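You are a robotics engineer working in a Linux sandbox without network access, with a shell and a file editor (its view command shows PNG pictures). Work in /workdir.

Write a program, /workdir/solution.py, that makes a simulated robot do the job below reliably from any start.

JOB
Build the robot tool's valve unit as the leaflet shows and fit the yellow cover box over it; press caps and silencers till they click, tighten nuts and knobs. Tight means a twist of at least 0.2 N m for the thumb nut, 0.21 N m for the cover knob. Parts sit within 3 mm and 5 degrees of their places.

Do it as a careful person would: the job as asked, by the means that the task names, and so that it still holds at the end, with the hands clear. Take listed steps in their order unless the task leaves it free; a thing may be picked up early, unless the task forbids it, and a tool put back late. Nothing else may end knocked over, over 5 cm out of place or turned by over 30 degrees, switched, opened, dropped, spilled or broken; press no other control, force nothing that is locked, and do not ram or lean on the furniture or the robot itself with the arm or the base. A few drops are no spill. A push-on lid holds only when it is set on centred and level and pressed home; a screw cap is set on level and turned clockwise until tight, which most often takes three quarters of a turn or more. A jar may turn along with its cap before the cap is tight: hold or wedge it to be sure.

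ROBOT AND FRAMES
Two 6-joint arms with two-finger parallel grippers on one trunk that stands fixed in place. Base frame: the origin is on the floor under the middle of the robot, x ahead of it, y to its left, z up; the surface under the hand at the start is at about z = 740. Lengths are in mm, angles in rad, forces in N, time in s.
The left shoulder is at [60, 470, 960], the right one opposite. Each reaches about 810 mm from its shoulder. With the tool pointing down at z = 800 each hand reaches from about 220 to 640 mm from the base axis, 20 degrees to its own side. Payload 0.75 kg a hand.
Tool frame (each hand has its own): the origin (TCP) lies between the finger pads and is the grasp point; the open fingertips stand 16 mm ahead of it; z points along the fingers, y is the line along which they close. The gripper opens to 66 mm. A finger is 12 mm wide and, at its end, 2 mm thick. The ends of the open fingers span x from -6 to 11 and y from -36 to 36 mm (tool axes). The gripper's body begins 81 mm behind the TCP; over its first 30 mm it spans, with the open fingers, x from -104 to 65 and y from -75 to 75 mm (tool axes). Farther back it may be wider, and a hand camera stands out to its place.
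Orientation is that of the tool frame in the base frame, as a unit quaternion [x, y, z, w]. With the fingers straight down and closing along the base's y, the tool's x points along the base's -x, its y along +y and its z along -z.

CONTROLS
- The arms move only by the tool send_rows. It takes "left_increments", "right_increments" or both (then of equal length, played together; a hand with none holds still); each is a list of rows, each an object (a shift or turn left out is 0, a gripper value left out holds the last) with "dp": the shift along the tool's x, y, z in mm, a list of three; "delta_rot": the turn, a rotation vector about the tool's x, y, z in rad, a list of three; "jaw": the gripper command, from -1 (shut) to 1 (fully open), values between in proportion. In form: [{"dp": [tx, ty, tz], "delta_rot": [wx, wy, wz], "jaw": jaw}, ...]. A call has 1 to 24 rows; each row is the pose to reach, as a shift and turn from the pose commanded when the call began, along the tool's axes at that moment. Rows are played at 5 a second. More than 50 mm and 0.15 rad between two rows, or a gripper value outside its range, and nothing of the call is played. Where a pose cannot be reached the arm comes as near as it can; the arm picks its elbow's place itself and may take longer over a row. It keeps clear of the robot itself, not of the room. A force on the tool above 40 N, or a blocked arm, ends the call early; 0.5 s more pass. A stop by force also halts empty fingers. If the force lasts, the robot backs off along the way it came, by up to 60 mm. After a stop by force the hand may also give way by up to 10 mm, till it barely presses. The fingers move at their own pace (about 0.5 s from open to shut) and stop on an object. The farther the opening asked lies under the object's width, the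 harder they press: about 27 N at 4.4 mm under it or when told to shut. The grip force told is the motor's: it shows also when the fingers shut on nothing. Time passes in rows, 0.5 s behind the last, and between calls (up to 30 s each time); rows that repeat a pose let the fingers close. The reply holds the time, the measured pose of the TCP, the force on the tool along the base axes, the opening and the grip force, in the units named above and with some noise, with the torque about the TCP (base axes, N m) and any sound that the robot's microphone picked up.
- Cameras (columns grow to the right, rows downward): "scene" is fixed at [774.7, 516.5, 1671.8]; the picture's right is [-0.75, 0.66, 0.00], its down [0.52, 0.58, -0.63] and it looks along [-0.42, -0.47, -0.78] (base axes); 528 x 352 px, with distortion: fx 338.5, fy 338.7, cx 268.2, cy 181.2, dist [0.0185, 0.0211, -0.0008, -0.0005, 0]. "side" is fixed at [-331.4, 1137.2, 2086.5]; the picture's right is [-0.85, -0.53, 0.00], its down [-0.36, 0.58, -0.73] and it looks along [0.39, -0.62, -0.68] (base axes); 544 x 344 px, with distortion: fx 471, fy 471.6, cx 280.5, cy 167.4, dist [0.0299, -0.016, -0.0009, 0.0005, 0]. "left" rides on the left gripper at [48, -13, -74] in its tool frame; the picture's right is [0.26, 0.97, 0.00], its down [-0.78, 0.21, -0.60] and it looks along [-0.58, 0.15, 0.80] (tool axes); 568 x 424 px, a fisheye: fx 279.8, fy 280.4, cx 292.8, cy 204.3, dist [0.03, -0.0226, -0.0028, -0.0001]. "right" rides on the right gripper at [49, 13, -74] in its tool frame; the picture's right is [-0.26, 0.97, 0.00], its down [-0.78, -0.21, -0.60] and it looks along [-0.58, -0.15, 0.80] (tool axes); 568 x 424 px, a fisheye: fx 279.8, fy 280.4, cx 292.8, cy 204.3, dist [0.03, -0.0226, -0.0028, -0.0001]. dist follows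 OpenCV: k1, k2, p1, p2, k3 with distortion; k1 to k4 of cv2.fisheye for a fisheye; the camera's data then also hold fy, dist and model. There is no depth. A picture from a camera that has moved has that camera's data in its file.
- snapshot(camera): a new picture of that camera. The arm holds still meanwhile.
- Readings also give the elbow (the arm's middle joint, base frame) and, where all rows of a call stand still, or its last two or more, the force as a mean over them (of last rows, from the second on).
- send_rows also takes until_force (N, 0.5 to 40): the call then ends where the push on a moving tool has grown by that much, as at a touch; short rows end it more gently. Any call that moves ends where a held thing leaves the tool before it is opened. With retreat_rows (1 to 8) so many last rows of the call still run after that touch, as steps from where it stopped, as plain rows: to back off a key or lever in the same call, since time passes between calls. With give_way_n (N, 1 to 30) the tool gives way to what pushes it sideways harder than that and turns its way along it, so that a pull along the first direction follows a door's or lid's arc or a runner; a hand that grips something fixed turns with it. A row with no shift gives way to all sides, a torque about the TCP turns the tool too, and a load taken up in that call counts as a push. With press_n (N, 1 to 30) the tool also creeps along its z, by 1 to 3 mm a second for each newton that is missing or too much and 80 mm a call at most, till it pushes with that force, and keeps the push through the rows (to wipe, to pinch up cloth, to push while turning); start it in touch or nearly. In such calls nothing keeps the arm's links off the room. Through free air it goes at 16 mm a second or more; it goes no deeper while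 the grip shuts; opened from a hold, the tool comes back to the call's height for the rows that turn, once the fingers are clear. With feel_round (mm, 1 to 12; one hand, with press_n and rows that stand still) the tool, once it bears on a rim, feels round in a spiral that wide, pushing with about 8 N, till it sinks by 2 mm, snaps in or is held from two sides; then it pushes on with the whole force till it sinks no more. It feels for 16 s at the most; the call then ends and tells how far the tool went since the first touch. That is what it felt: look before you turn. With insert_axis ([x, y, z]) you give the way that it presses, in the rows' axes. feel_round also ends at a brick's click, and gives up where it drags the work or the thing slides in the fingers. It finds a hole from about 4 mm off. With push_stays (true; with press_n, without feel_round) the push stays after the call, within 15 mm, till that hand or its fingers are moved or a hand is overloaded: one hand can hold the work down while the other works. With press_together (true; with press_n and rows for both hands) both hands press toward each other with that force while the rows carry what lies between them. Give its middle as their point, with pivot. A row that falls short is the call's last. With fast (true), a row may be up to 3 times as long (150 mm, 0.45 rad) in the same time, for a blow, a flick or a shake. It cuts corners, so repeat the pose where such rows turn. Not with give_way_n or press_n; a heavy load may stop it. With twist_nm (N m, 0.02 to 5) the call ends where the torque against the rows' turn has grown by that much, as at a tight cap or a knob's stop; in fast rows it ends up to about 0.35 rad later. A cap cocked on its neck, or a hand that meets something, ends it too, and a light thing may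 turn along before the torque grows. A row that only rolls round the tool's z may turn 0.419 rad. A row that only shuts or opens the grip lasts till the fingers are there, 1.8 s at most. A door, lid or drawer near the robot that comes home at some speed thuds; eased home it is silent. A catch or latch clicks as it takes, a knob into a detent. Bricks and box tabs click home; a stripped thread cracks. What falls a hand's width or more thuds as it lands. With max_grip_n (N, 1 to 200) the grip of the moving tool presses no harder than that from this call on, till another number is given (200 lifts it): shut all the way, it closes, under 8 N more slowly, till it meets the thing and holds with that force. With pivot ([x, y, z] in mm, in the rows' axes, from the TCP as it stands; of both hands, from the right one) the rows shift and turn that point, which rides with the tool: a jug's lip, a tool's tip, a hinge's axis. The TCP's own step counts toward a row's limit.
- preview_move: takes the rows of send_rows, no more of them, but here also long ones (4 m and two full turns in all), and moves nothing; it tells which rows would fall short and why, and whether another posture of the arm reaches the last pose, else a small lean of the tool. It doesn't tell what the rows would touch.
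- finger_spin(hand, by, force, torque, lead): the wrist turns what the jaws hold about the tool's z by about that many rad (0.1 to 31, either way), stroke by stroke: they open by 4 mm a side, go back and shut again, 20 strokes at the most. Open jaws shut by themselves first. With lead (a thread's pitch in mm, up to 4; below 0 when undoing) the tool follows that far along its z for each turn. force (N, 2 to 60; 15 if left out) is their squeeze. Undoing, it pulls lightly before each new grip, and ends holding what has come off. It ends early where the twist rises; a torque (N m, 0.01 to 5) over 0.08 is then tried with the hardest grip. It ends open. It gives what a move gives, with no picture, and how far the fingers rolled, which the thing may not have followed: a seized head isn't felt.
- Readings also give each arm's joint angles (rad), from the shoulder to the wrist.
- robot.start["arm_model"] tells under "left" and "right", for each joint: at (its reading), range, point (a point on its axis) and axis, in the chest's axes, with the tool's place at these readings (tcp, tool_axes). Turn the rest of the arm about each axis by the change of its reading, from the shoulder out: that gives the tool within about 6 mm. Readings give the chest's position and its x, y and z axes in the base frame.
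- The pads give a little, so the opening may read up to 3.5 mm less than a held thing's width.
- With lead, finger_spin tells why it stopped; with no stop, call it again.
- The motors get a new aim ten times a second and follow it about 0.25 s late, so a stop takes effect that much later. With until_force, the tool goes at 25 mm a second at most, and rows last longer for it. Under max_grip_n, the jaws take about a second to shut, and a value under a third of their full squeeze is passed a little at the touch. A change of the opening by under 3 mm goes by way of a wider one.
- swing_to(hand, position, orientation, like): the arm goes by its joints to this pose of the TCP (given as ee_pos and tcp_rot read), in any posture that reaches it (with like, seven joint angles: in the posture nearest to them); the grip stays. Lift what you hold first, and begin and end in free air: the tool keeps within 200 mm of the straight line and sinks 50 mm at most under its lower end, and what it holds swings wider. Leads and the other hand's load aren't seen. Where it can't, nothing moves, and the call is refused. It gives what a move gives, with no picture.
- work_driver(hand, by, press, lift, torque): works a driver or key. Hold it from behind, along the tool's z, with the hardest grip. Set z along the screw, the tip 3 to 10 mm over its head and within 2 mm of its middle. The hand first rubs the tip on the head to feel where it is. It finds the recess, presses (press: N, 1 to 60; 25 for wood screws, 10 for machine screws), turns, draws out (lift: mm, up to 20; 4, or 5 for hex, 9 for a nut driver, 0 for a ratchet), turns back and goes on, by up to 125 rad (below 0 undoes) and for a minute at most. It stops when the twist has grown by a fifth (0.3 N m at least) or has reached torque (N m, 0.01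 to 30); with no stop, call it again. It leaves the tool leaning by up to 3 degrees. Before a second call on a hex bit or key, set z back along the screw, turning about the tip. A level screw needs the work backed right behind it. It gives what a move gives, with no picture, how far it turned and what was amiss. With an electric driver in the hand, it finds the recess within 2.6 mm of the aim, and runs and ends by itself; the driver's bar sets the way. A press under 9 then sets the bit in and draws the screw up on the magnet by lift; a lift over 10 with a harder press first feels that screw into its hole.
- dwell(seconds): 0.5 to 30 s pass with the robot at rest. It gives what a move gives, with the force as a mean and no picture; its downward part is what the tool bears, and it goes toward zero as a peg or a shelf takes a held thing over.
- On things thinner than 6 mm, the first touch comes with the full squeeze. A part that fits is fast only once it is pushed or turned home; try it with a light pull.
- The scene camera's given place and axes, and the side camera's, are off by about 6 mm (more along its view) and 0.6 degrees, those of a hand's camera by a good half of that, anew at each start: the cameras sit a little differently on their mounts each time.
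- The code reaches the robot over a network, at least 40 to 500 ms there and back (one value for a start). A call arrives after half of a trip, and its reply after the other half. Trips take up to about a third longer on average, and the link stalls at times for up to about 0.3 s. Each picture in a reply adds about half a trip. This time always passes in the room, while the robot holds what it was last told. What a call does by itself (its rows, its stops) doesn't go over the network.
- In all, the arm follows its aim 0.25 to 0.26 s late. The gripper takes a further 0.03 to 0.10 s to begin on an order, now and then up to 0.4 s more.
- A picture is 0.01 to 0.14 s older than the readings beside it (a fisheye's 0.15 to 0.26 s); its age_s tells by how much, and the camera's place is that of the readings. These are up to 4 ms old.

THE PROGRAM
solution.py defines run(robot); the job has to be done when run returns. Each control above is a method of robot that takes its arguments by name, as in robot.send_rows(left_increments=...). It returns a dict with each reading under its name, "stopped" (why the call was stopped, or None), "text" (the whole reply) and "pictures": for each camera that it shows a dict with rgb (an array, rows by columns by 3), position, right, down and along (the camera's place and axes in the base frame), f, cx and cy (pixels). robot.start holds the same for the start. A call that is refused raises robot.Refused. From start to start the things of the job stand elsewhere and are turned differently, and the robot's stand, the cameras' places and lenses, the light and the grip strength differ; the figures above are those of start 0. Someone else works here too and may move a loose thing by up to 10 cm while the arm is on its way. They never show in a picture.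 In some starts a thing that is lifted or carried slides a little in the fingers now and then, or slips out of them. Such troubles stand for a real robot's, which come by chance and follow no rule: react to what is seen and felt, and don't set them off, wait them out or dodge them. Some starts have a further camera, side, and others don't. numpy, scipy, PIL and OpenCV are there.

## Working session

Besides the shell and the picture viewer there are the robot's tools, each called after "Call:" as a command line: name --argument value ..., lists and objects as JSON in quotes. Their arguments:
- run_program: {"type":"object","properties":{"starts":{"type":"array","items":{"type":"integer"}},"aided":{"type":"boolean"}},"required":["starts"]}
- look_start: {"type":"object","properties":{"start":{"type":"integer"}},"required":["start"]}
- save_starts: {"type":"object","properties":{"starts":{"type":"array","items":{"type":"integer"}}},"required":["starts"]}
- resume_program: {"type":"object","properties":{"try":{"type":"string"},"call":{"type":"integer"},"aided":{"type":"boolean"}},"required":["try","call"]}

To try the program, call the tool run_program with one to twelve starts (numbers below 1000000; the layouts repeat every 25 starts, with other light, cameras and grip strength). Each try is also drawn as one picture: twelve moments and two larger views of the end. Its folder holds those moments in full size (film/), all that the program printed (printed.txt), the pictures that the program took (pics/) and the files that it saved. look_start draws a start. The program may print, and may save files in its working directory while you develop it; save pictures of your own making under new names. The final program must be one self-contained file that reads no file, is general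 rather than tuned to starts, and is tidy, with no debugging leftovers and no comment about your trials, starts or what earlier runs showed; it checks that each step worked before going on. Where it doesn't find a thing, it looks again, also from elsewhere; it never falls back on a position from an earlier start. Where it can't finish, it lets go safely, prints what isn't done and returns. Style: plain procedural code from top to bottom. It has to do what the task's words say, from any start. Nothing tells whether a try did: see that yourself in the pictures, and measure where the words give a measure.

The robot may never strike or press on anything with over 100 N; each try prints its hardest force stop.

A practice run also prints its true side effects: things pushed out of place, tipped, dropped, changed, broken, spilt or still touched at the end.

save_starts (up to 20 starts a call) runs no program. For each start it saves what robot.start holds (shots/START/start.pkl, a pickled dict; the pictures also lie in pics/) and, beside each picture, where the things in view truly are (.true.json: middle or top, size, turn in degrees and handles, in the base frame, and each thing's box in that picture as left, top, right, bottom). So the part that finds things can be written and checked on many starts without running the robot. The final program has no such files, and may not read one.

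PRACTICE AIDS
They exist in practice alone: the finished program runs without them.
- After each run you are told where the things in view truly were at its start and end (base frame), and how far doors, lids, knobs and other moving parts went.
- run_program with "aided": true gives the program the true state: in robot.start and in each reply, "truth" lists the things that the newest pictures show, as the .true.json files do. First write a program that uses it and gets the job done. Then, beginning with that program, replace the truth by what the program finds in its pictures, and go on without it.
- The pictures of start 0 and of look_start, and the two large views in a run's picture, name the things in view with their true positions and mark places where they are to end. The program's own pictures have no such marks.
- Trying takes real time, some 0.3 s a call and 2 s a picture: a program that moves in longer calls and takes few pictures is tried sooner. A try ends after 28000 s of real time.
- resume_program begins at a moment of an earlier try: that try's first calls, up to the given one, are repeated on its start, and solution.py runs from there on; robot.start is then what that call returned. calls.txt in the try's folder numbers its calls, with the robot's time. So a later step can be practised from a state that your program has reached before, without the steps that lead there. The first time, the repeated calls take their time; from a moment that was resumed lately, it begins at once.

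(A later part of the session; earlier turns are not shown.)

```bash
cd /workdir && sed -n 940,1390p tmp/final_after.py
```

```text
def among(part, parts):
    return any(part is each for each in parts)


def scene_of(job, *without):
    """Everything that stands on the table, as (model, pose)."""
    scene = [(FIXTURE, job["fixture"])] + job["others"]
    return scene + [(part["kind"]["model"], part["pose"]) for part in job["parts"] if not among(part, without)]


def height_map(scene):
    """For every square mm of the table, how high a point must be to keep each of the margins."""
    top = np.zeros(MAP_SHAPE, np.int16)
    for model, frame in scene:
        for piece in model:
            corners = carry(frame, piece["corners"])[:, :2] - MAP_LOW
            low, high = np.clip([corners.min(0), corners.max(0) + 1], 0, MAP_SHAPE).astype(int)
            cells = np.moveaxis(np.mgrid[low[0]:high[0], low[1]:high[1]], 0, -1) + MAP_LOW
            normals = piece["planes"][:, :3] @ frame[:3, :3].T
            rise = np.where(abs(normals[:, 2]) < 1e-6, 1e-6, normals[:, 2])
            heights = (normals @ frame[:3, 3] - piece["planes"][:, 3] - cells @ normals[:, :2].T) / rise - TABLE_Z
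            roof, floor = heights[..., rise > 0].min(-1), heights[..., rise < 0].max(-1)
            patch = top[low[0]:high[0], low[1]:high[1]]
            patch[:] = np.maximum(patch, np.where(roof >= floor, 4 * roof, 0))
    levels = []
    for margin in range(MARGINS[-1] + 1):
        if margin in MARGINS:
            levels.append(top + (2 if margin < 10 else 4) * margin)
        top = cv2.dilate(top, cv2.getStructuringElement(cv2.MORPH_RECT if margin % 2 else cv2.MORPH_CROSS, (3, 3)))
    return np.array(levels)


def room(heights, points):
    """For sets of points (set, xyz, point): the widest of the margins that all of a set keep; -1 where one touches."""
    row, column = (np.clip(points[:, k] - float(MAP_LOW[k] - 0.5), 0, MAP_SHAPE[k] - 1).astype(np.int32)
                   for k in (0, 1))
    cells, rises, flat = row * MAP_SHAPE[1] + column, 4 * (points[:, 2] - TABLE_Z), heights.reshape(len(MARGINS), -1)
    near = np.nonzero(flat[-1].take(cells) > rises)
    kept = np.full(len(points), len(MARGINS))
    np.minimum.at(kept, near[0], (flat.take(cells[near], 1) <= rises[near]).sum(0))
    return np.array((-1,) + MARGINS)[kept]


def hand_room(arm, heights, frames, opening, load=np.zeros((0, 3)), thinning=1):
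    """The margin that hand, forearm and load keep at each of these tool poses."""
    own = np.float32(np.concatenate([hand_points(round(opening))[::thinning], load]).T)
    around = np.array([(0, 0, -40), (25, 25, -30), (25, -25, -30), (-25, 25, -30), (-25, -25, -30)])
    joints = joints_at(arm["hand"], frames)
    along = (about(2, joints[:, 0]) @ about(1, joints[:, 1] + joints[:, 2]))[..., 2:]
    forearm = frames[:, :3, 3:] - HAND_LENGTH * frames[:, :3, 2:3] - along * np.arange(0, 240, 15)
    found = [np.zeros(0)]
    for first in range(0, len(frames), 30 * thinning):
        some = slice(first, first + 30 * thinning)
        hand = np.float32(frames[some, :3, :3]) @ own + np.float32(frames[some, :3, 3:])
        limb = [np.float32(forearm[some] + step[:, None]) for step in around]
        found.append(room(heights, np.concatenate([hand] + limb, 2)))
    return np.concatenate(found)


def route(arm, heights, goal, lowest=0):
    """A way to a pose: up, across as low as is safe, and down. None where there is none."""
    held, opening, load = arm["held"], OPEN, np.zeros((0, 3))
    if held:
        opening = arm["width"]
        load = carry(held["in_hand"], np.concatenate([held["kind"]["skin"]["points"], held["kind"]["corners"]]))
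        load = np.concatenate([load, load - 0.15 * np.ptp(held["kind"]["corners"][:, 2]) * held["in_hand"][:3, 2]])
    start, best = tool_of(arm), (0, None)
    for level in range(max(lowest, 790), 1100, 30):
        high = [within_reach(arm, shifted(end, Z * (level - end[2, 3]))) if level > end[2, 3] + 8 else end
                for end in (start, goal)]
        across = between(arm, *high)
        up = straight(start, high[0], 25) + [high[0]] if high[0] is not start else []
        down = [high[1]] + straight(high[1], goal, 25) if high[1] is not goal else []
        path = np.array(up + across + down)
        slanted = [step for step in up + down if min(length(step[:2, 3] - end[:2, 3]) for end in (start, goal)) > 6]
        margin = hand_room(arm, heights, np.array(between(arm, *high, 14) + slanted), opening, load).min()
        if slack(arm, path).min() > min(0.005, slack(arm, start)) and margin > best[0]:
            best = (margin, list(path))
        if best[0] == MARGINS[-1]:
            break
    return best[1]


def whole_arm(arm, joints):
    upper, shoulder = about(2, joints[0]) @ about(1, joints[1]), SHOULDER[arm["hand"]]
    elbow = pose(shoulder + upper @ UPPER_ARM, upper @ about(1, joints[2]))
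    return [(UPPER_LIMB, pose(shoulder, upper)), (LOWER_LIMB, elbow), (WHOLE_HAND, tool_of(arm, joints))]


def heights_for(job, arm):
    """The height map of all that an arm has to keep clear of, the other arm too."""
    other = job[other_hand(arm["hand"])]
    return height_map(scene_of(job, arm["held"]) + ([] if other["parked"] else whole_arm(other, other["joints"])))


def travel(job, arm, goal, opening=None):
    """Takes the tool to a pose over the top of everything, the other arm parked; returns whether it got there."""
    other = job[other_hand(arm["hand"])]
    if not other["parked"] and goal is not PARKED[arm["hand"]] and not other["held"]:
        travel(job, other, PARKED[other["hand"]])
    heights = heights_for(job, arm)
    for lowest in (0, 0, 970, 1030):
        path = route(arm, heights, goal, lowest)
        if path is None:
            return False
        arm["parked"] = False
        if not play(job, arm, path + path[-1:], opening)["stopped"] and length(tool_of(arm)[:3, 3] - goal[:3, 3]) < 25:
            arm["parked"] = goal is PARKED[arm["hand"]]
            return True
    return False


# ------------------------------------------------------------------ choosing grips

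ROOM_COST = np.array([np.inf, 6.0, 2.5, 1.2, 0.5, 0.2, 0.0, 0.0])
TAKING, LEAVING = (16, 9), (10, 5)
REGRIP_COST = 5.0


def rise_for(kind, frame, tool):
    """How far above a grip the tool stops to look."""
    return max(carry(frame, kind["corners"])[:, 2].max() + 18 - carry(tool, (3, 0, 16))[2], 35)


def perched(kind, frame):
    """Whether a part at this pose stands on something other than the table."""
    return carry(frame, kind["corners"])[:, 2].min() > TABLE_Z + 2.5


def crowding(frames, points):
    """What it costs to come near the robot's own base, which the robot keeps about a centimetre from."""
    beyond = frames[:, ::2, :3] @ points.T + frames[:, ::2, 3:] - ROBOT_BASE[0]["corners"].max(0)[::2, None]
    return 0.3 * np.clip(11 - beyond.max(1).min(1), 0, 8)


def grip_costs(arm, heights, kind, frame, fitting=False, thinning=1, yaws=24):
    """For each grip on a part at this pose: the least cost, and the tool pose, opening and stroke that go with it."""
    arm, turns = dict(arm, held=dict(kind=kind)), turns_round(yaws) if kind["round"] else kind["turns"]
    tools = frame @ turns @ np.array([grip["tool"] for grip in kind["grips"]])[:, None]
    above = tools + np.outer((0, 0, kind["approach"] if fitting else 50, 0), (0, 0, 0, 1))
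    free, joints = np.minimum(slack(arm, tools), slack(arm, above)), joints_for(arm, above)
    lean, askew = np.arccos(np.clip(-tools[..., 2, 2], -1, 1)), abs(tools[..., 2, 1])
    suited = np.array([[grip["fits"] or not fitting] for grip in kind["grips"]])
    allowed = suited & (free > 0.03 * fitting) & (askew < 0.7) & (lean < 68 * DEG)
    stretch = np.maximum(0.9 + 0.07 * kind["weight"] - joints[..., 2], 0)
    costs = np.where(allowed, (1 + 1.8 * fitting) * (lean / (40 * DEG)) ** 2, np.inf)
    costs += 3 * askew + 8 * np.maximum(0.15 - free, 0) + 4 * (free < 0.03) + (3 + kind["weight"]) * stretch
    widths = np.array([grip["width"] for grip in kind["grips"]])[:, None] + np.zeros(costs.shape)
    extra, openings, strokes = np.full(costs.shape, np.inf), np.zeros(costs.shape), np.zeros(costs.shape)
    for rank, spare in enumerate(LEAVING if fitting else TAKING):
        for width in np.unique(widths):
            some = np.isfinite(costs) & (widths == width) & (extra > 0.6 * rank)
            opening = min(width + spare, OPEN)
            margins = hand_room(arm, heights, tools[some], opening, thinning=thinning)
            tight = ROOM_COST[np.searchsorted((-1,) + MARGINS, margins)] + 0.6 * rank
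            tight += crowding(tools[some], hand_points(round(opening))[::3 + 2 * thinning])
            openings[some] = np.where(tight < extra[some], opening, openings[some])
            extra[some] = np.minimum(tight, extra[some])
    if fitting and kind["fixing"] == "screw":
        usable = unbroken = (free > 0.12) & (joints[..., 2] > 0.8) & (extra < 1.5)
        smooth = abs(joints - np.roll(joints, -1, 1)).max(-1) < 0.7
        for step in range(1, len(turns)):
            unbroken = unbroken & np.roll(usable & smooth, step, 1)
            strokes += unbroken * 2 * np.pi / len(turns)
        costs += np.where(strokes > 0.5, 10 / (strokes + 1e-9), np.inf)
    else:
        costs += 0.15 * abs(joints[..., 5]) + 0.75 * (not fitting and perched(kind, frame))
    each, best = np.arange(len(costs)), np.argmin(costs + extra, 1)
    found = dict(cost=costs + extra, tool=tools, opening=openings, stroke=strokes, lean=lean, roll=joints[..., 5])
    return {key: values[each, best] for key, values in found.items()}


def grips_at(job, heights, kind, frame, fitting=False, thinning=1):
    """grip_costs for both hands; where a round part is hard to get at, more finely."""
    for yaws in (24, 72):
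        both = [grip_costs(job[hand], heights, kind, frame, fitting, thinning, yaws) for hand in HANDS]
        if min(each["cost"].min() for each in both) < 4 or thinning > 1 or fitting or not kind["round"]:
            break
    return dict({key: np.array([each[key] for each in both]) for key in both[0]}, frame=frame, rough=thinning > 1)


def carrying_costs(kind, source, ends):
    """What each grip costs at each end; a heavy part also swings out of level when a leaning hand rolls on the way."""
    costs, rolls = (np.array([end[key] for end in ends]) for key in ("cost", "roll"))
    return costs + 6 * kind["weight"] * source["lean"] * (1 - np.cos((rolls - source["roll"]) / 2))


def free_spots(heights, part, ledge=0):
    """Poses in which a part could rest on open table, upright or on its side if it lies so, where both arms reach well.

    ledge: the height of what it may partly stand on.
    """
    kind = part["kind"]
    open_table = cv2.distanceTransform((heights[0] <= 4 * ledge).astype(np.uint8), cv2.DIST_L2, 3)
    spots = np.mgrid[220:620:10, -430:500:10].reshape(2, -1).T
    far = np.max([np.linalg.norm(spots - SHOULDER[hand][:2], axis=1) for hand in HANDS], 0)
    handy = np.minimum(open_table[tuple((spots - MAP_LOW).astype(int).T)], 60) - 0.12 * np.maximum(far, 560)
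    choices = [(np.eye(4), [0] if kind["round"] else np.arange(0, 360 / len(kind["turns"]), 30))]
    lying = [rest for rest in kind["lying"] if abs(rest[2, 2]) < 0.2]
    if lying and part["pose"][2, 2] < 0.9:
        choices.append((max(lying, key=lambda rest: rest[2, :3] @ part["pose"][2, :3] > 0.7), np.arange(0, 360, 30)))
    frames = []
    for rest, yaws in choices:
        for yaw in yaws:
            frame = spin(Z, yaw * DEG) @ rest
            foot = (carry(frame, kind["skin"]["points"])[:, :2] + (spots - MAP_LOW)[:, None]).astype(np.int32)
            merit = np.where(open_table[foot[..., 0], foot[..., 1]].min(1) > 12, handy, -np.inf)
            lifts = heights[0][foot[..., 0], foot[..., 1]].max(1) / 8
            for _ in range(max(4, 12 // len(yaws))):
                best = np.argmax(merit)
                if np.isfinite(merit[best]) and (lifts[best] > 0) == (ledge > 0):
                    frames.append(shifted(frame, (*spots[best], TABLE_Z + lifts[best])))
                merit[np.linalg.norm(spots - spots[best], axis=1) < 55] = -np.inf
    return frames


def plan_move(job, part, seat, regrips=True, aside=False, coming=()):
    """The best next move for a part: straight to its seat, or to a spot from which new grips get it there.

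    coming: what will stand on the table before the part is taken again.
    """
    kind, heights = part["kind"], height_map(scene_of(job, part))
    holding = np.array([[job[hand]["held"] is part] for hand in HANDS])
    if holding.any():
        present = dict(tool=inverse(part["in_hand"]), width=part["width"], cost=0.0, fits=True)
        kind = dict(kind, grips=kind["grips"] + [present])
    own = np.array([grip["cost"] for grip in kind["grips"]])
    source = grips_at(job, heights, kind, part["pose"])
    heights = np.maximum(heights, height_map(coming)) if coming else heights
    ends = [grips_at(job, heights, kind, job["fixture"] @ seat, True)]
    taking = source["cost"] + own + [[0.3 * job[hand]["parked"]] for hand in HANDS]
    if holding.any():
        taking = np.where(holding & (np.arange(len(own)) == len(own) - 1), 0, np.inf)
    direct = (taking + carrying_costs(kind, source, ends)).min()
    if aside or regrips and direct > taking.min() + ends[0]["cost"].min() + REGRIP_COST + 1:
        spots = free_spots(heights, part) + (free_spots(heights, part, 14) if kind is COVER else [])
        ends += [grips_at(job, heights, kind, spot, thinning=13) for spot in spots]
    while True:
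        steps = np.array([(end["cost"] + own + carrying_costs(kind, end, ends)).min((1, 2)) for end in ends])
        steps += REGRIP_COST
        onward = np.r_[0, steps[1:, 0]]
        for _ in range(2):
            onward = np.minimum(onward, (steps + onward).min(1))
        onward[0] = np.inf if aside else 0
        total = taking + carrying_costs(kind, source, ends) + onward[:, None, None]
        end, hand, grip = np.unravel_index(np.argmin(total), total.shape)
        if not ends[end]["rough"]:
            break
        ends[end] = grips_at(job, heights, kind, ends[end]["frame"])
    halts, onward[0] = [end], 0
    while halts[-1] and len(halts) < 4:
        halts.append(np.argmin(steps[halts[-1]] + onward))
    held = part["in_hand"] if holding.any() else inverse(source["tool"][hand, grip]) @ part["pose"]
    return dict(cost=total.min(), arm=job[HANDS[hand]], part=part, origin=part["pose"], final=end == 0,
                grip=inverse(held), width=kind["grips"][grip]["width"], opening=source["opening"][hand, grip],
                seat=ends[end]["tool"][hand, grip] @ held, release=ends[end]["opening"][hand, grip],
                stroke=ends[end]["stroke"][hand, grip], halts=[ends[k]["frame"] for k in halts])


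def best_move(job, kind, seat):
    """The cheapest move towards a seat among the loose parts of a kind, or None. One that lies there comes first."""
    place = carry(job["fixture"] @ seat, kind["middle"])
    parts = [part for part in job["parts"] if part["kind"] is kind and not part["placed"]]
    parts = [part for part in parts if length((middle_of(part) - place)[:2]) < 20] or parts
    for regrips, limit in ((False, REGRIP_COST + 2), (True, np.inf)):
        moves = [move for move in (plan_move(job, part, seat, regrips) for part in parts) if move["cost"] < limit]
        if moves:
            return min(moves, key=lambda each: each["cost"])
    return None


def taking_cost(job, part, scene):
    """What the best grip on a part costs among these things."""
    own = [grip["cost"] for grip in part["kind"]["grips"]]
    return (grips_at(job, height_map(scene), part["kind"], part["pose"])["cost"] + own).min()


def freeing_move(job, kind):
    """A move that sets a loose neighbour aside which keeps the hands from a part of this kind; else None."""
    loose = [part for part in job["parts"] if not part["placed"]]
    for part in [part for part in loose if part["kind"] is kind]:
        near = sorted(loose, key=lambda each: length(middle_of(each) - middle_of(part)))[1:6]
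        for group in [[each] for each in near] + [near]:
            if np.isfinite(taking_cost(job, part, scene_of(job, part, *group))):
                for neighbour in group:
                    move = plan_move(job, neighbour, neighbour["kind"]["seats"][-1], aside=True)
                    if np.isfinite(move["cost"]):
                        return move
    return None


def clearing_move(job, kind, cleared):
    """A move that takes a later part out of this step's way, or from where this step would shut it in; else None."""
    later = [part for part in job["parts"] if NAMES.index(part["kind"]["name"]) > NAMES.index(kind["name"])]
    fitted, halts = [(kind["model"], job["fixture"] @ seat) for seat in kind["seats"]], []
    if kind is COVER:
        staying = [part for part in job["parts"] if not among(part, later)]
        move = best_move(dict(job, parts=staying), kind, kind["seats"][0])
        halts = [(kind["model"], frame) for frame in move["halts"]] if move else []
    for part in later:
        if (length((part["pose"] - job["fixture"])[:2, 3]) < 270 or halts) and not among(part, cleared):
            then = taking_cost(job, part, scene_of(job, part) + fitted)
            barred = then > 4 and then > taking_cost(job, part, scene_of(job, part)) + 2
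            above = carry(part["pose"], part["kind"]["corners"] + 30 * Z)
            if barred or room(height_map(halts), above.T[None])[0] < MARGINS[-1]:
                move = plan_move(job, part, part["kind"]["seats"][0], aside=True, coming=fitted + halts)
                if np.isfinite(move["cost"]):
                    return move
    return None


# ------------------------------------------------------------------ finding the fixture

FIXTURE_CENTRE = pose((0, 0, 45))


def guess_fixture(pictures):
    """The fixture's rough place, from where any of the cameras sees blue on the table."""
    grid = np.moveaxis(np.mgrid[200:700:4, -450:450:4, 760:761], 0, -1)[:, :, 0].astype(float)
    seen = np.zeros(grid.shape[:2], np.float32)
    for picture in pictures:
        pixels = project(lens(picture, camera_pose(picture)), grid).astype(np.float32)
        red, green, blue = np.moveaxis(cv2.remap(picture["rgb"], pixels, None, cv2.INTER_LINEAR).astype(float), -1, 0)
        seen[(blue > 1.25 * red) & (blue > 1.1 * green) & (blue > 40)] = 1
    share = cv2.blur(seen, (67, 51), borderType=cv2.BORDER_CONSTANT)
    return grid[share >= 0.97 * share.max()].mean(0)


def fit_roughly(view, model, frame, around, centre, prior, reach):
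    """Like fit, for a model that may lie many pixels off."""
    shift, _ = best_shift(view, model, frame, around, reach)
    pixel = project(view, carry(frame, centre))
    aimed = turned(frame, np.cross(rays(view, pixel), rays(view, pixel + shift)), view["pose"][:3, 3])
    return fit(view, model, aimed, around, prior, (12, 7, 3.5, 2), frame)


def sight_fingers(job, view):
    """Learns how the camera sits on the hand from the fingers' outlines."""
    arm = job[view["hand"]]
    model, tool = own_fingers(job, view)
    centre = pose(carry(inverse(tool), view["pose"][:3, 3]))
    prior = leeway(tool @ centre, 4.0, 0.5 * DEG)
    best = dict(share=0.0)
    for start in itertools.product((0, -3, 3), (0,), (0, -3, 3)):
        found = fit_roughly(view, model, tool @ pose(start), [], (0, 0, -15), prior, 24)
        best = max(best, found, key=lambda each: each["share"])
        if best["share"] > 0.75:
            break
    if best["share"] > 0.6:
        arm["finger_sights"].append(sighting(best, view, centre, (0.5, 0.15 * DEG)))


def sight_fixture(job, view):
    """Adds the fixture, as this picture shows it, to the calibration; returns whether it was found."""
    arm = job[view["hand"]]
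    found = fit_roughly(view, FIXTURE, job["fixture"], [own_fingers(job, view)], (0, 0, 30),
                        leeway(job["fixture"] @ FIXTURE_CENTRE, 25, 4 * DEG), 21 if arm["sights"] else 54)
    if found["share"] < 0.55 or found["count"] < 200:
        return False
    arm["sights"].append(sighting(found, view, FIXTURE_CENTRE, (0.25, 0.05 * DEG)))
    calibrate(job)
    return True


def aimed_at(arm, target, distance, yaw, tilt, slant=0.3):
    """The tool pose that shows a point at a distance, slant rad from the tool's z, in the clear above the fingers."""
    turn = tool_pose((0, 0, 0), yaw, tilt)
    eye = arm["mount"][:3, 3]
    way = Z * np.cos(slant) - unit(eye * (1, 1, 0)) * np.sin(slant)
    return shifted(turn, target - carry(turn, eye + distance * way))


def bearing(arm, point):
    """The direction from the shoulder to a point."""
    out = point - SHOULDER[arm["hand"]]
    return np.arctan2(out[1], out[0])


CALIBRATION = ((0, -8, 370), (20, 0, 320), (90, -5, 290), (100, 20, 300), (20, 30, 320), (-60, 15, 290))


def calibration_tour(job, arm):
    """Looks at the fixture from several sides, since only that shows the offsets of the joints."""
    views = []
    for yaw, tilt, distance in CALIBRATION:
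        middle = carry(job["fixture"], (0, 0, 40))
        goal = aimed_at(arm, middle, distance, bearing(arm, middle) + SIDE[arm["hand"]] * yaw * DEG, tilt * DEG, 0.27)
        if travel(job, arm, within_reach(arm, goal, 0.06)):
            views.append(look(job, arm))
            if len(arm["finger_sights"]) < 2:
                sight_fingers(job, views[-1])
            sight_fixture(job, views[-1])
    return views


SURVEY = dict(left=((110, 190), (110, 460), (-40, 520), (-40, 280), (-190, 150), (-190, 420)),
              right=((110, -110), (90, -350), (-190, -350), (-190, -100)))


def survey_tour(job, arm, yaw=0.0):
    """Pictures of this arm's half of the table."""
    views = []
    for offset in SURVEY[arm["hand"]]:
        x, y = np.maximum(job["fixture"][:2, 3] + offset, (235, -np.inf))
        if travel(job, arm, within_reach(arm, tool_pose((x, y, 1010), yaw)), OPEN):
            views.append(look(job, arm))
            if not job["parts"] and in_picture(views[-1], project(views[-1], job["fixture"][:3, 3]), 20):
                sight_fixture(job, views[-1])
    return views


def survey_again(job, turn):
    """Pictures of the whole table, with the hands turned aside."""
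    return [view for hand in HANDS for view in survey_tour(job, job[hand], -SIDE[hand] * turn)]


def views_round(job, place, distance):
    """Pictures of a place from up to three sides, taken by the nearer arm."""
    arm = job[min(HANDS, key=lambda hand: length(place - SHOULDER[hand]))]
    heights, views = height_map(scene_of(job)), []
    for yaw in (0, -45, 45):
        goals = [aimed_at(arm, place, farther * distance, bearing(arm, place) + yaw * DEG, tilt * DEG)
                 for farther in (1, 1.25, 1.6) for tilt in (8, 20, -8, 35, -25, 50)]
        goals = np.array(goals + [within_reach(arm, goal, 0.06) for goal in goals[::6]])
        goals = goals[(slack(arm, goals) > 0.05) & (hand_room(arm, heights, goals, OPEN) == MARGINS[-1])]
        if any(travel(job, arm, goal, OPEN) for goal in goals[:2]):
            views.append(look(job, arm))
    return views


def placed_anew(job, views):
    """The views with their cameras where the latest calibration puts them."""
    for view in views:
        arm = job[view["hand"]]
        view.update(pose=tool_of(arm, view["joints"]) @ mount_of(arm), span=table_span(job))
    return views


# ------------------------------------------------------------------ finding things by their colours

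GRAIN, FLOOR_STEP, SINK = 3, 4.0, 0.02


def expect(job, view, scene):
    """Notes in a view, at a coarse grain, the depth and paint of the robot and of the things already known."""
    arm, other = job[view["hand"]], job[other_hand(view["hand"])]
    pixels = np.moveaxis(np.mgrid[0:view["rgb"].shape[1]:GRAIN, 0:view["rgb"].shape[0]:GRAIN], 0, -1)
    view["ways"] = np.float32(rays(view, pixels))
    robot = [own_fingers(job, view)] + whole_arm(arm, view["joints"])[:2] + whole_arm(other, view["other_joints"])
```

```bash
cd /workdir && sed -n 1390,1800p tmp/final_after.py
```

```text
    robot = [own_fingers(job, view)] + whole_arm(arm, view["joints"])[:2] + whole_arm(other, view["other_joints"])
    depth, paint, _ = trace(view, robot, view["ways"].reshape(-1, 3))
    hidden = np.isfinite(depth).reshape(pixels.shape[:2]) | ~in_picture(view, pixels)
    view["depth"] = np.where(cv2.dilate(np.uint8(hidden), np.ones((3, 3), np.uint8)), np.float32(0), np.float32(np.inf))
    view["paint"] = np.uint8(paint).reshape(hidden.shape)
    expect_also(view, scene)


def prepared(job, views):
    for view in views:
        expect(job, view, scene_of(job))
    return views


def in_front(view, model, frame):
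    """The coarse pixels in which a thing would hide what is expected, with its depth and paint there."""
    corners = unit(carry(frame, np.concatenate([piece["corners"] for piece in model])) - view["pose"][:3, 3])
    middle = unit(corners.mean(0))
    near = np.nonzero(view["ways"] @ np.float32(middle) > (corners @ middle).min() - 0.001)
    depth, paint, _ = trace(view, [(model, frame)], view["ways"][near])
    nearer = depth < view["depth"][near]
    return (near[0][nearer], near[1][nearer]), depth[nearer], paint[nearer]


def expect_also(view, scene):
    for model, frame in scene:
        pixels, depth, paint = in_front(view, model, frame)
        view["depth"][pixels], view["paint"][pixels] = depth, OTHER if model is LEAFLET else paint


def support(views, model, frame):
    """How much the pictures speak for a thing at a pose, and how many pixels of it they show."""
    total = area = 0.0
    for view in views:
        pixels, _, paint = in_front(view, model, frame)
        cells = view["cell"][GRAIN * pixels[1], GRAIN * pixels[0]]
        total += GRAIN ** 2 * (ODDS[cells, paint] - ODDS[cells, view["paint"][pixels]]).sum()
        area += GRAIN ** 2 * len(paint)
    return dict(total=total, area=area)


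def sample(view, points):
    """For points in the room: their colour cells, the odds of what was expected there, and the pixels a square mm."""
    pixels, out = project(view, points), points - view["pose"][:3, 3]
    coarse = tuple(np.clip(pixels[..., k] / GRAIN + 0.5, 0, view["depth"].shape[k] - 1).astype(int) for k in (0, 1))
    square, cells = np.einsum("...i,...i", out, out), cells_at(view, pixels)
    shown = square < (view["depth"][coarse] + 3) ** 2
    return cells, ODDS[cells, view["paint"][coarse]], shown * view["focal"][0] ** 2 / square


def evidence(views, surface, frames):
    """A quick estimate of the support for each of several poses that lie close together."""
    normals = surface["normals"] @ frames[0, :3, :3].T
    paints = np.where((surface["paints"] == METAL) & (normals[:, 2] < 0.6), MIRROR, surface["paints"])
    total = np.zeros(len(frames))
    for view in views:
        facing = (normals * unit(view["pose"][:3, 3] - carry(frames[0], surface["points"]))).sum(1)
        front = facing > 0.05
        cells, expected, scale = sample(view, carry_all(frames, surface["points"][front]))
        total += (scale * (ODDS[cells, paints[front]] - expected)) @ (surface["areas"] * facing)[front]
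    return total


def ground_of(job):
    """The height of what a falling thing would land on, for every square mm."""
    heights = height_map([(model, frame) for model, frame in scene_of(job) if model is not ROBOT_BASE])[0]
    return TABLE_Z + cv2.erode(heights, np.ones((5, 5), np.uint8)) / 4


def ground_under(ground, points):
    return ground[tuple(np.clip(points[..., k] - MAP_LOW[k] + 0.5, 0, MAP_SHAPE[k] - 1).astype(int) for k in (0, 1))]


def laid(ground, surface, frames):
    """The poses raised or lowered till the surface touches the ground."""
    points, lowered = carry_all(frames, surface["points"]), frames.copy()
    lowered[:, 2, 3] -= (points[..., 2] - ground_under(ground, points)).min(1)
    return lowered


def climb(views, surface, frame, steps, axes=(Z,), ground=None):
    """Shifts a pose and turns it about some axes, by ever finer steps, to where the evidence is best.

    On a ground it tends to lie low.
    """
    centre = surface["points"].mean(0)
    reach = np.linalg.norm(surface["points"] - centre, axis=1).max()
    moves = np.array([(x, y, 0, 0, 0, 0) for x in (0, -1, 1) for y in (0, -1, 1)]
                     + [(0, 0, 0, *(sign * axis / reach)) for axis in axes for sign in (1, -1)])
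    for step in steps:
        for _ in range(16):
            frames = np.array([shifted(turned(frame, move[3:], carry(frame, centre)), move[:3])
                               for move in moves * step])
            frames = frames if ground is None else laid(ground, surface, frames)
            merits, lift = evidence(views, surface, frames), frames[:, 2] @ np.append(centre, 1)
            best = np.argmax(merits - SINK * abs(merits[0]) * (lift - lift[0]))
            frame = frames[best]
            if best == 0:
                break
    return frame


def likely_poses(views, kind, rest, count, ground=None):
    """The poses on the table, or on a ground, at which all pictures show a kind's paints, not what was expected."""
    low, high = views[0]["span"]
    grid = np.moveaxis(np.mgrid[low[0]:high[0]:FLOOR_STEP, low[1]:high[1]:FLOOR_STEP], 0, -1)
    shown = kind["skin"]["areas"] * np.maximum(kind["skin"]["normals"] @ rest[2, :3] + 0.15, 0)
    middle = np.average(carry(rest, kind["skin"]["points"]), 0, shown)
    floor = np.full(grid.shape[:2], TABLE_Z) if ground is None else ground_under(ground, grid)
    points = np.dstack([grid, middle[2] + floor])
    odds = ODDS[:, np.bincount(kind["skin"]["paints"], shown, OTHER + 1) > 0.25 * shown.sum()].max(1)
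    total, area = np.zeros((2,) + grid.shape[:2], np.float32)
    for view in views:
        near = np.linalg.norm(grid - view["pose"][:2, 3], axis=-1) < 420
        cells, expected, scale = sample(view, points[near])
        total[near] += scale * (odds[cells] - expected)
        area[near] += scale
    half = np.sqrt(3 * np.average((carry(rest, kind["skin"]["points"]) - middle) ** 2, 0, shown))[:2]
    steps = 1 if kind["round"] and rest[2, 2] > 0.9 else int(max(12, 2.5 * half.max() / half.min()))
    reach = int(length(half) / FLOOR_STEP) + 1
    around = np.moveaxis(np.mgrid[-reach:reach + 1, -reach:reach + 1], 0, -1) * FLOOR_STEP
    prints = [np.clip((half - abs(around @ turn[:2, :2])) / FLOOR_STEP + 0.5, 0, 1).prod(-1)
              for turn in about(2, np.arange(steps) * np.pi / steps)]
    merits = np.array([cv2.filter2D(total / (area + 0.3), -1, each / each.sum(), borderType=cv2.BORDER_CONSTANT)
                       for each in prints])
    merit, frames = merits.max(0), []
    while len(frames) < count and merit.max() > 0.25:
        cell = np.unravel_index(np.argmax(merit), merit.shape)
        yaw = np.argmax(merits[:, cell[0], cell[1]]) * np.pi / steps
        frames.append(pose(points[cell], Z * yaw) @ pose(-middle) @ rest)
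        merit[(abs((grid - grid[cell]) @ about(2, yaw)[:2, :2]) < half + 10).all(-1)] = 0
    return frames


def showing(views, kind, frame):
    """The few views that show most of a part."""
    areas = np.array([sample(view, carry(frame, kind["skin"]["points"][::5]))[2].mean() for view in views])
    return [views[k] for k in np.argsort(-areas)[:6] if areas[k] > 0.15 * areas.max()]


def upward(surface, frame):
    return {key: values[surface["normals"] @ frame[2, :3] > 0.4] for key, values in surface.items()}


def settled(views, kind, frame):
    """The best pose near a likely one, tried at all turns and both ways round."""
    views, turning = showing(views, kind, frame), len(kind["turns"]) < 24 or frame[2, 2] < 0.9
    if frame[2, 2] < 0.9:
        top = upward(kind["skin"], frame)
        middle = carry(frame, top["points"].mean(0))
        frames = np.array([shifted(turned(frame, Z * yaw * DEG, middle), (x, y, 0))
                           for yaw in range(0, 360, 15) for x in (0, -6, 6) for y in (0, -6, 6)])
        frame = frames[np.argmax(evidence(views, top, frames))]
    tries = [climb(views, kind["skin"], frame, (3, 1.5, 0.7), (Z,) if turning else ())]
    if len(kind["turns"]) == 1 and frame[2, 2] > 0.9:
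        flipped = turned(tries[0], Z * np.pi, carry(tries[0], kind["middle"]))
        tries += [flipped, climb(views, kind["skin"], flipped, (3, 1.5, 0.7))]
        tries.append(turned(tries[2], Z * np.pi, carry(tries[2], kind["middle"])))
    tries = [dict(support(views, kind["model"], frame), pose=frame) for frame in tries]
    return dict(max(tries, key=lambda each: each["total"]), kind=kind, views=views, uneven=False, placed=False)


def middle_of(part):
    return carry(part["pose"], part["kind"]["middle"])


def resting_leeway(part, shift, rise, turn):
    """How a part may be off as it rests: it keeps its height and tilt unless it lies on something."""
    kind, frame = part["kind"], part["pose"]
    tilt, rise = (0.4 * DEG, rise) if not part["uneven"] else (4 * DEG, 3)
    turning = len(kind["turns"]) < 24 or frame[2, 2] < 0.9
    return leeway(pose(middle_of(part)), (shift, shift, rise), (tilt, tilt, turn if turning else 0.001))


def polished(job, views, part):
    """A part with its pose made finer by its edges in several views, the share of them found, and each view's fit."""
    frame, prior = part["pose"], resting_leeway(part, 5, 0.1, 8 * DEG)
    fits = [fit(view, part["kind"]["model"], frame, [own_fingers(job, view)] + scene_of(job), prior) for view in views]
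    weights, pull = np.diag(prior["spread"] ** -2.0), np.zeros(6)
    for found in fits:
        if found["share"] > 0.55:
            weight = np.linalg.inv(found["doubt"] + np.diag([0.7] * 3 + [0.3 * DEG] * 3) ** 2)
            weights += weight
            pull += weight @ gaps(inverse(prior["frame"]) @ found["pose"] @ inverse(frame) @ prior["frame"])
    change = np.linalg.solve(weights, pull) * (1 if part["uneven"] else np.array([1, 1, 0, 0, 0, 1]))
    finer = shifted(turned(frame, change[3:], prior["frame"][:3, 3]), change[:3])
    share = np.average([found["share"] for found in fits], weights=[found["edge_count"] + 0.1 for found in fits])
    return dict(part, pose=finer, fits=fits, share=share)


def missing(job, kind):
    return len(kind["seats"]) - sum(part["kind"] is kind for part in job["parts"])


def worth(find):
    """A find's support, less where its edges do not show, as with a shadow."""
    return find["total"] * min(find.get("share", 1) / 0.65, 1) ** 2


def convincing(find):
    return worth(find) > 0.5 * find["area"] + 30


def add_part(job, find):
    job["parts"].append({key: find[key] for key in ("kind", "pose", "uneven", "placed")})
    return job["parts"][-1]


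def find_parts(job, views, kinds):
    """Adds the missing parts of these kinds to the job, the best seen first; each explains away its own pixels."""
    finds = [settled(views, kind, frame) for kind in kinds if missing(job, kind) for rest in kind["rests"]
             for frame in likely_poses(views, kind, rest, sum(missing(job, each) for each in kinds) + 2)]
    while finds := [find for find in finds if missing(job, find["kind"]) and convincing(find)]:
        best = max(finds, key=worth)
        if "share" not in best:
            best.update(polished(job, best["views"][:4], best))
            continue
        found = [(best["kind"]["model"], add_part(job, best)["pose"])]
        if best["kind"] is BAR and not any(model is BAR_REST for model, _ in job["others"]):
            job["others"].append((BAR_REST, best["pose"]))
            found.append(job["others"][-1])
        for view in views:
            expect_also(view, found)
        finds = [find for find in finds if length(middle_of(find) - middle_of(best)) > 16]
        for find in finds:
            if length(middle_of(find) - middle_of(best)) < 250:
                find.update(support(find["views"], find["kind"]["model"], find["pose"]))


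def fallen_finds(views, ground, kind):
    """Rough finds of a part that may lie on anything in any way, the best first and one for each place."""
    finds = []
    for rest in [np.eye(4)] + kind["lying"]:
        for frame in likely_poses(views, kind, rest, 3, ground):
            near = showing(views, kind, frame)
            frame = climb(near, kind["skin"], frame, (3, 1.5), (X, Y, Z), ground)
            finds.append(dict(support(near, kind["model"], frame), kind=kind, pose=frame, placed=False))
    finds = sorted((find for find in finds if find["total"] > 0.3 * find["area"] + 15), key=worth, reverse=True)
    return [find for rank, find in enumerate(finds)
            if all(length(middle_of(find) - middle_of(each)) > 30 for each in finds[:rank])]


def fallen_pose(job, views, ground, rough, seat):
    """How a roughly found part lies, from close views: flat on a side, leaning on something, or on its seat."""
    kind, middle, guesses = rough["kind"], middle_of(rough), []
    rugged = np.ptp(ground_under(ground, 1.2 * (carry(rough["pose"], kind["skin"]["points"]) - middle) + middle)) > 2
    for rest in [np.eye(4)] + kind["lying"]:
        yaws = np.arange(0, 360, 360 if len(kind["turns"]) == 24 and abs(rest[2, 2]) > 0.9 else 12) * DEG
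        tries = [climb(views, kind["skin"], pose(middle, Z * yaw) @ pose(-carry(rest, kind["middle"])) @ rest,
                       (3, 1.5, 0.7) if kind["round"] else (4, 2), (), ground) for yaw in yaws]
        merits = np.array([evidence(views, kind["skin"], each[None])[0] for each in tries])
        for _ in range(min(len(yaws), 2 + kind["round"])):
            best = np.argmax(merits)
            merits[np.cos(yaws - yaws[best]) > 0.5] = -np.inf
            guesses.append((climb(views, kind["skin"], tries[best], (3, 1.5, 0.7), (Z,), ground), False))
            if rugged:
                guesses.append((climb(views, kind["skin"], guesses[-1][0], (3, 1.5, 0.7), (X, Y, Z), ground), True))
    if length((middle - seat[:3, 3])[:2]) < 25:
        guesses += [(shifted(seat, Z * height), True) for height in np.linspace(0, kind["entry"], 3)]
    finds = [polished(job, views, dict(kind=kind, pose=frame, uneven=uneven, placed=False))
             for frame, uneven in guesses]
    for find in finds:
        backing = [support([view], kind["model"], found["pose"]) for view, found in zip(views, find["fits"])]
        find.update({key: sum(each[key] for each in backing) for key in ("total", "area")})
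        edges = (0.4 + find["share"]) * (1 + sum(found["count"] for found in find["fits"])) ** 0.3
        find["merit"] = find["total"] * edges * (1 - 0.03 * find["uneven"] + 0.01 * find["pose"][2, 2])
    return max(finds, key=lambda each: each["merit"])


def find_fallen(job, views, kind, seat):
    """Looks closely at what may be a missing part in these views; returns the part, added to the job, or None."""
    ground = ground_of(job)
    for rough in fallen_finds(prepared(job, views), ground, kind)[:3] if views else []:
        job["parts"].append(rough)
        close = views_round(job, middle_of(rough), 130 + np.ptp(kind["corners"], axis=0).max())
        job["parts"].pop()
        found = fallen_pose(job, prepared(job, close) or showing(views, kind, rough["pose"]), ground, rough, seat)
        if convincing(found):
            return add_part(job, found)
    return None


def find_fittings(job, views):
    """Finds the edge of the robot's own base, the white rack beside the fixture and the leaflet behind it."""
    prior = leeway(np.eye(4), (8, 0.01, 0.01), 1e-4)
    fits = [fit(view, ROBOT_BASE[:1], np.eye(4), [own_fingers(job, view)], prior, (14, 7, 3, 2))
            for view in views if view["pose"][0, 3] < 290]
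    shifts = [each["pose"][0, 3] for each in fits if each["share"] > 0.6 and each["count"] > 30]
    job["others"] = [(ROBOT_BASE, pose(X * np.median(shifts or [0])))]
    prepared(job, views)
    for model, offset, spacing in ((RACK, (93.5, 300, 0), 7), (LEAFLET, (265, -20, 0), 16)):
        top = upward(skin(model, spacing), np.eye(4))
        found = climb(views, top, job["fixture"] @ pose(offset), (24, 12, 6, 3, 1.5))
        job["others"].append((model, found))
        for view in views:
            expect_also(view, job["others"][-1:])


FAMILIES = ((COVER,), (BAR,), (BLOCK, VALVE), (NUT, SILENCER, CAP), (COIL, KNOB))


# ------------------------------------------------------------------ seeing from close by

def fit_part(job, view, part, prior, reach, frame):
    around = [own_fingers(job, view)] + scene_of(job, part)
    found = fit_roughly(view, part["kind"]["model"], frame, around, part["kind"]["middle"], prior, reach)
    return found


def sight_part(job, view, part):
    """Measures a loose part anew; returns whether it is there."""
    kind, prior = part["kind"], resting_leeway(part, 6, 1.2, 6 * DEG)
    starts = [part["pose"] @ spin(Z, turn * DEG) for turn in ((0, 18, -18, 36) if kind is KNOB else (0,))]
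    fits = [fit_part(job, view, part, prior, reach, start) for start in starts for reach in (6, 24)]
    found = max(fits, key=lambda each: each["share"])
    expect(job, view, scene_of(job, part))
    backing = support([view], kind["model"], found["pose"])
    if found["share"] < 0.4 or backing["total"] < 0.3 * backing["area"]:
        return False
    part["pose"] = found["pose"]
    return True


def sight_held(job, view, arm):
    """Measures how a part sits in the hand, in a picture of either hand's camera."""
    part, own = arm["held"], view["hand"] == arm["hand"]
    tool = own_fingers(job, view)[1] if own else tool_of(arm)
    prior = leeway(tool @ pose(PAD), (1.0, 0.7, 1.2) if own else 3, np.array([1.2, 3, 1.2]) * DEG)
    found = fit_part(job, view, part, prior, 12, tool @ part["as_taken"])
    if found["share"] < 0.6 or found["strayed"] > 4:
        prior = leeway(tool @ pose(PAD), (5, 1.0, 5) if own else 6, np.array([2, 12, 2]) * DEG)
        slid = fit_part(job, view, part, prior, 36, tool @ part["as_taken"])
        if slid["share"] > found["share"] + 0.05:
            found, part["as_taken"] = slid, inverse(tool) @ slid["pose"]
    if found["share"] > 0.4:
        part["in_hand"] = inverse(tool) @ found["pose"]
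    part["pose"] = tool @ part["in_hand"]


def fixture_shift(job, view):
    """By what this very picture shows the fixture to be off."""
    around = [own_fingers(job, view)] + scene_of(job)[1:]
    prior = leeway(pose(view["pose"][:3, 3]), 2.5, 0.3 * DEG)
    found = fit_roughly(view, FIXTURE, job["fixture"], around, (0, 0, DECK), prior, 12)
    return found["pose"] @ inverse(job["fixture"]) if found["share"] > 0.45 and found["count"] > 60 else np.eye(4)


def sits_right(job, view, part):
    """Whether a part that was let go is in its place; where it is not, notes its pose."""
    shift = fixture_shift(job, view)
    seat = shift @ part["pose"]
    prior = leeway(pose(carry(seat, part["kind"]["middle"])), 4, 5 * DEG)
    found = fit_part(job, view, part, prior, 24, seat)
    off = gaps(inverse(prior["frame"]) @ found["pose"] @ inverse(seat) @ prior["frame"])
    sure = np.maximum(abs(off) - np.sqrt(np.diag(found["doubt"])), 0)
    askew = length(sure[3:5] if part["kind"]["round"] else sure[3:])
    if found["share"] > 0.45 and length(sure[:3]) < 2.5 and askew < 4 * DEG:
        return True
    part["pose"] = inverse(shift) @ found["pose"]
    return False


# ------------------------------------------------------------------ taking a part

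def come_down(job, arm, goal, height, tolerance, opening=None):
    """Down to a height above a pose, again and again till it is right above it."""
    end = shifted(goal, Z * height)
    for _ in range(5):
        top = shifted(end, Z * max((tool_of(arm) - end)[2, 3], 4))
        play(job, arm, straight(tool_of(arm), top, 10) + [top] * 2 + straight(top, end, 10), opening)
        if length((tool_of(arm) - end)[:2, 3]) < tolerance and abs((tool_of(arm) - end)[2, 3]) < 2:
            break


def lower(job, arm, goal, pace, push):
    """Straight down from right above the goal, to end there with a push."""
    path = straight(shifted(goal, Z * (tool_of(arm) - goal)[2, 3]), goal, pace)
    play(job, arm, path + [goal] * 2, push=[0] * len(path) + [push] * 2)


def rise(job, arm, height):
    goal = within_reach(arm, shifted(tool_of(arm), Z * height), 0.01)
    play(job, arm, straight(tool_of(arm), goal, 12))


def let_go(job, arm, opening, height):
    arm["held"] = None
    set_fingers(job, arm, opening)
    rise(job, arm, height)


def forget(job, part):
    job["parts"] = [each for each in job["parts"] if each is not part]


def fitted(job, kind):
    return [part for part in job["parts"] if part["kind"] is kind and part["placed"]]


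def viewpoint(arm, kind, frame, tool):
    """The pose above a grip from which the camera sees the whole part."""
    behind = carry(inverse(tool) @ frame, kind["corners"])[:, 0].max()
    hover = shifted(tool, Z * rise_for(kind, frame, tool))
    return within_reach(arm, shifted(hover, (unit(tool[:3, 0] * (1, 1, 0)) + Z) * max(behind - 45, 0)), 0.02)


def pick(job, move):
    """Takes a part; returns whether the hand holds it.

    A part that does not show where it was is struck from the job, unless a search has just
    confirmed it there: glare can hide it.
```

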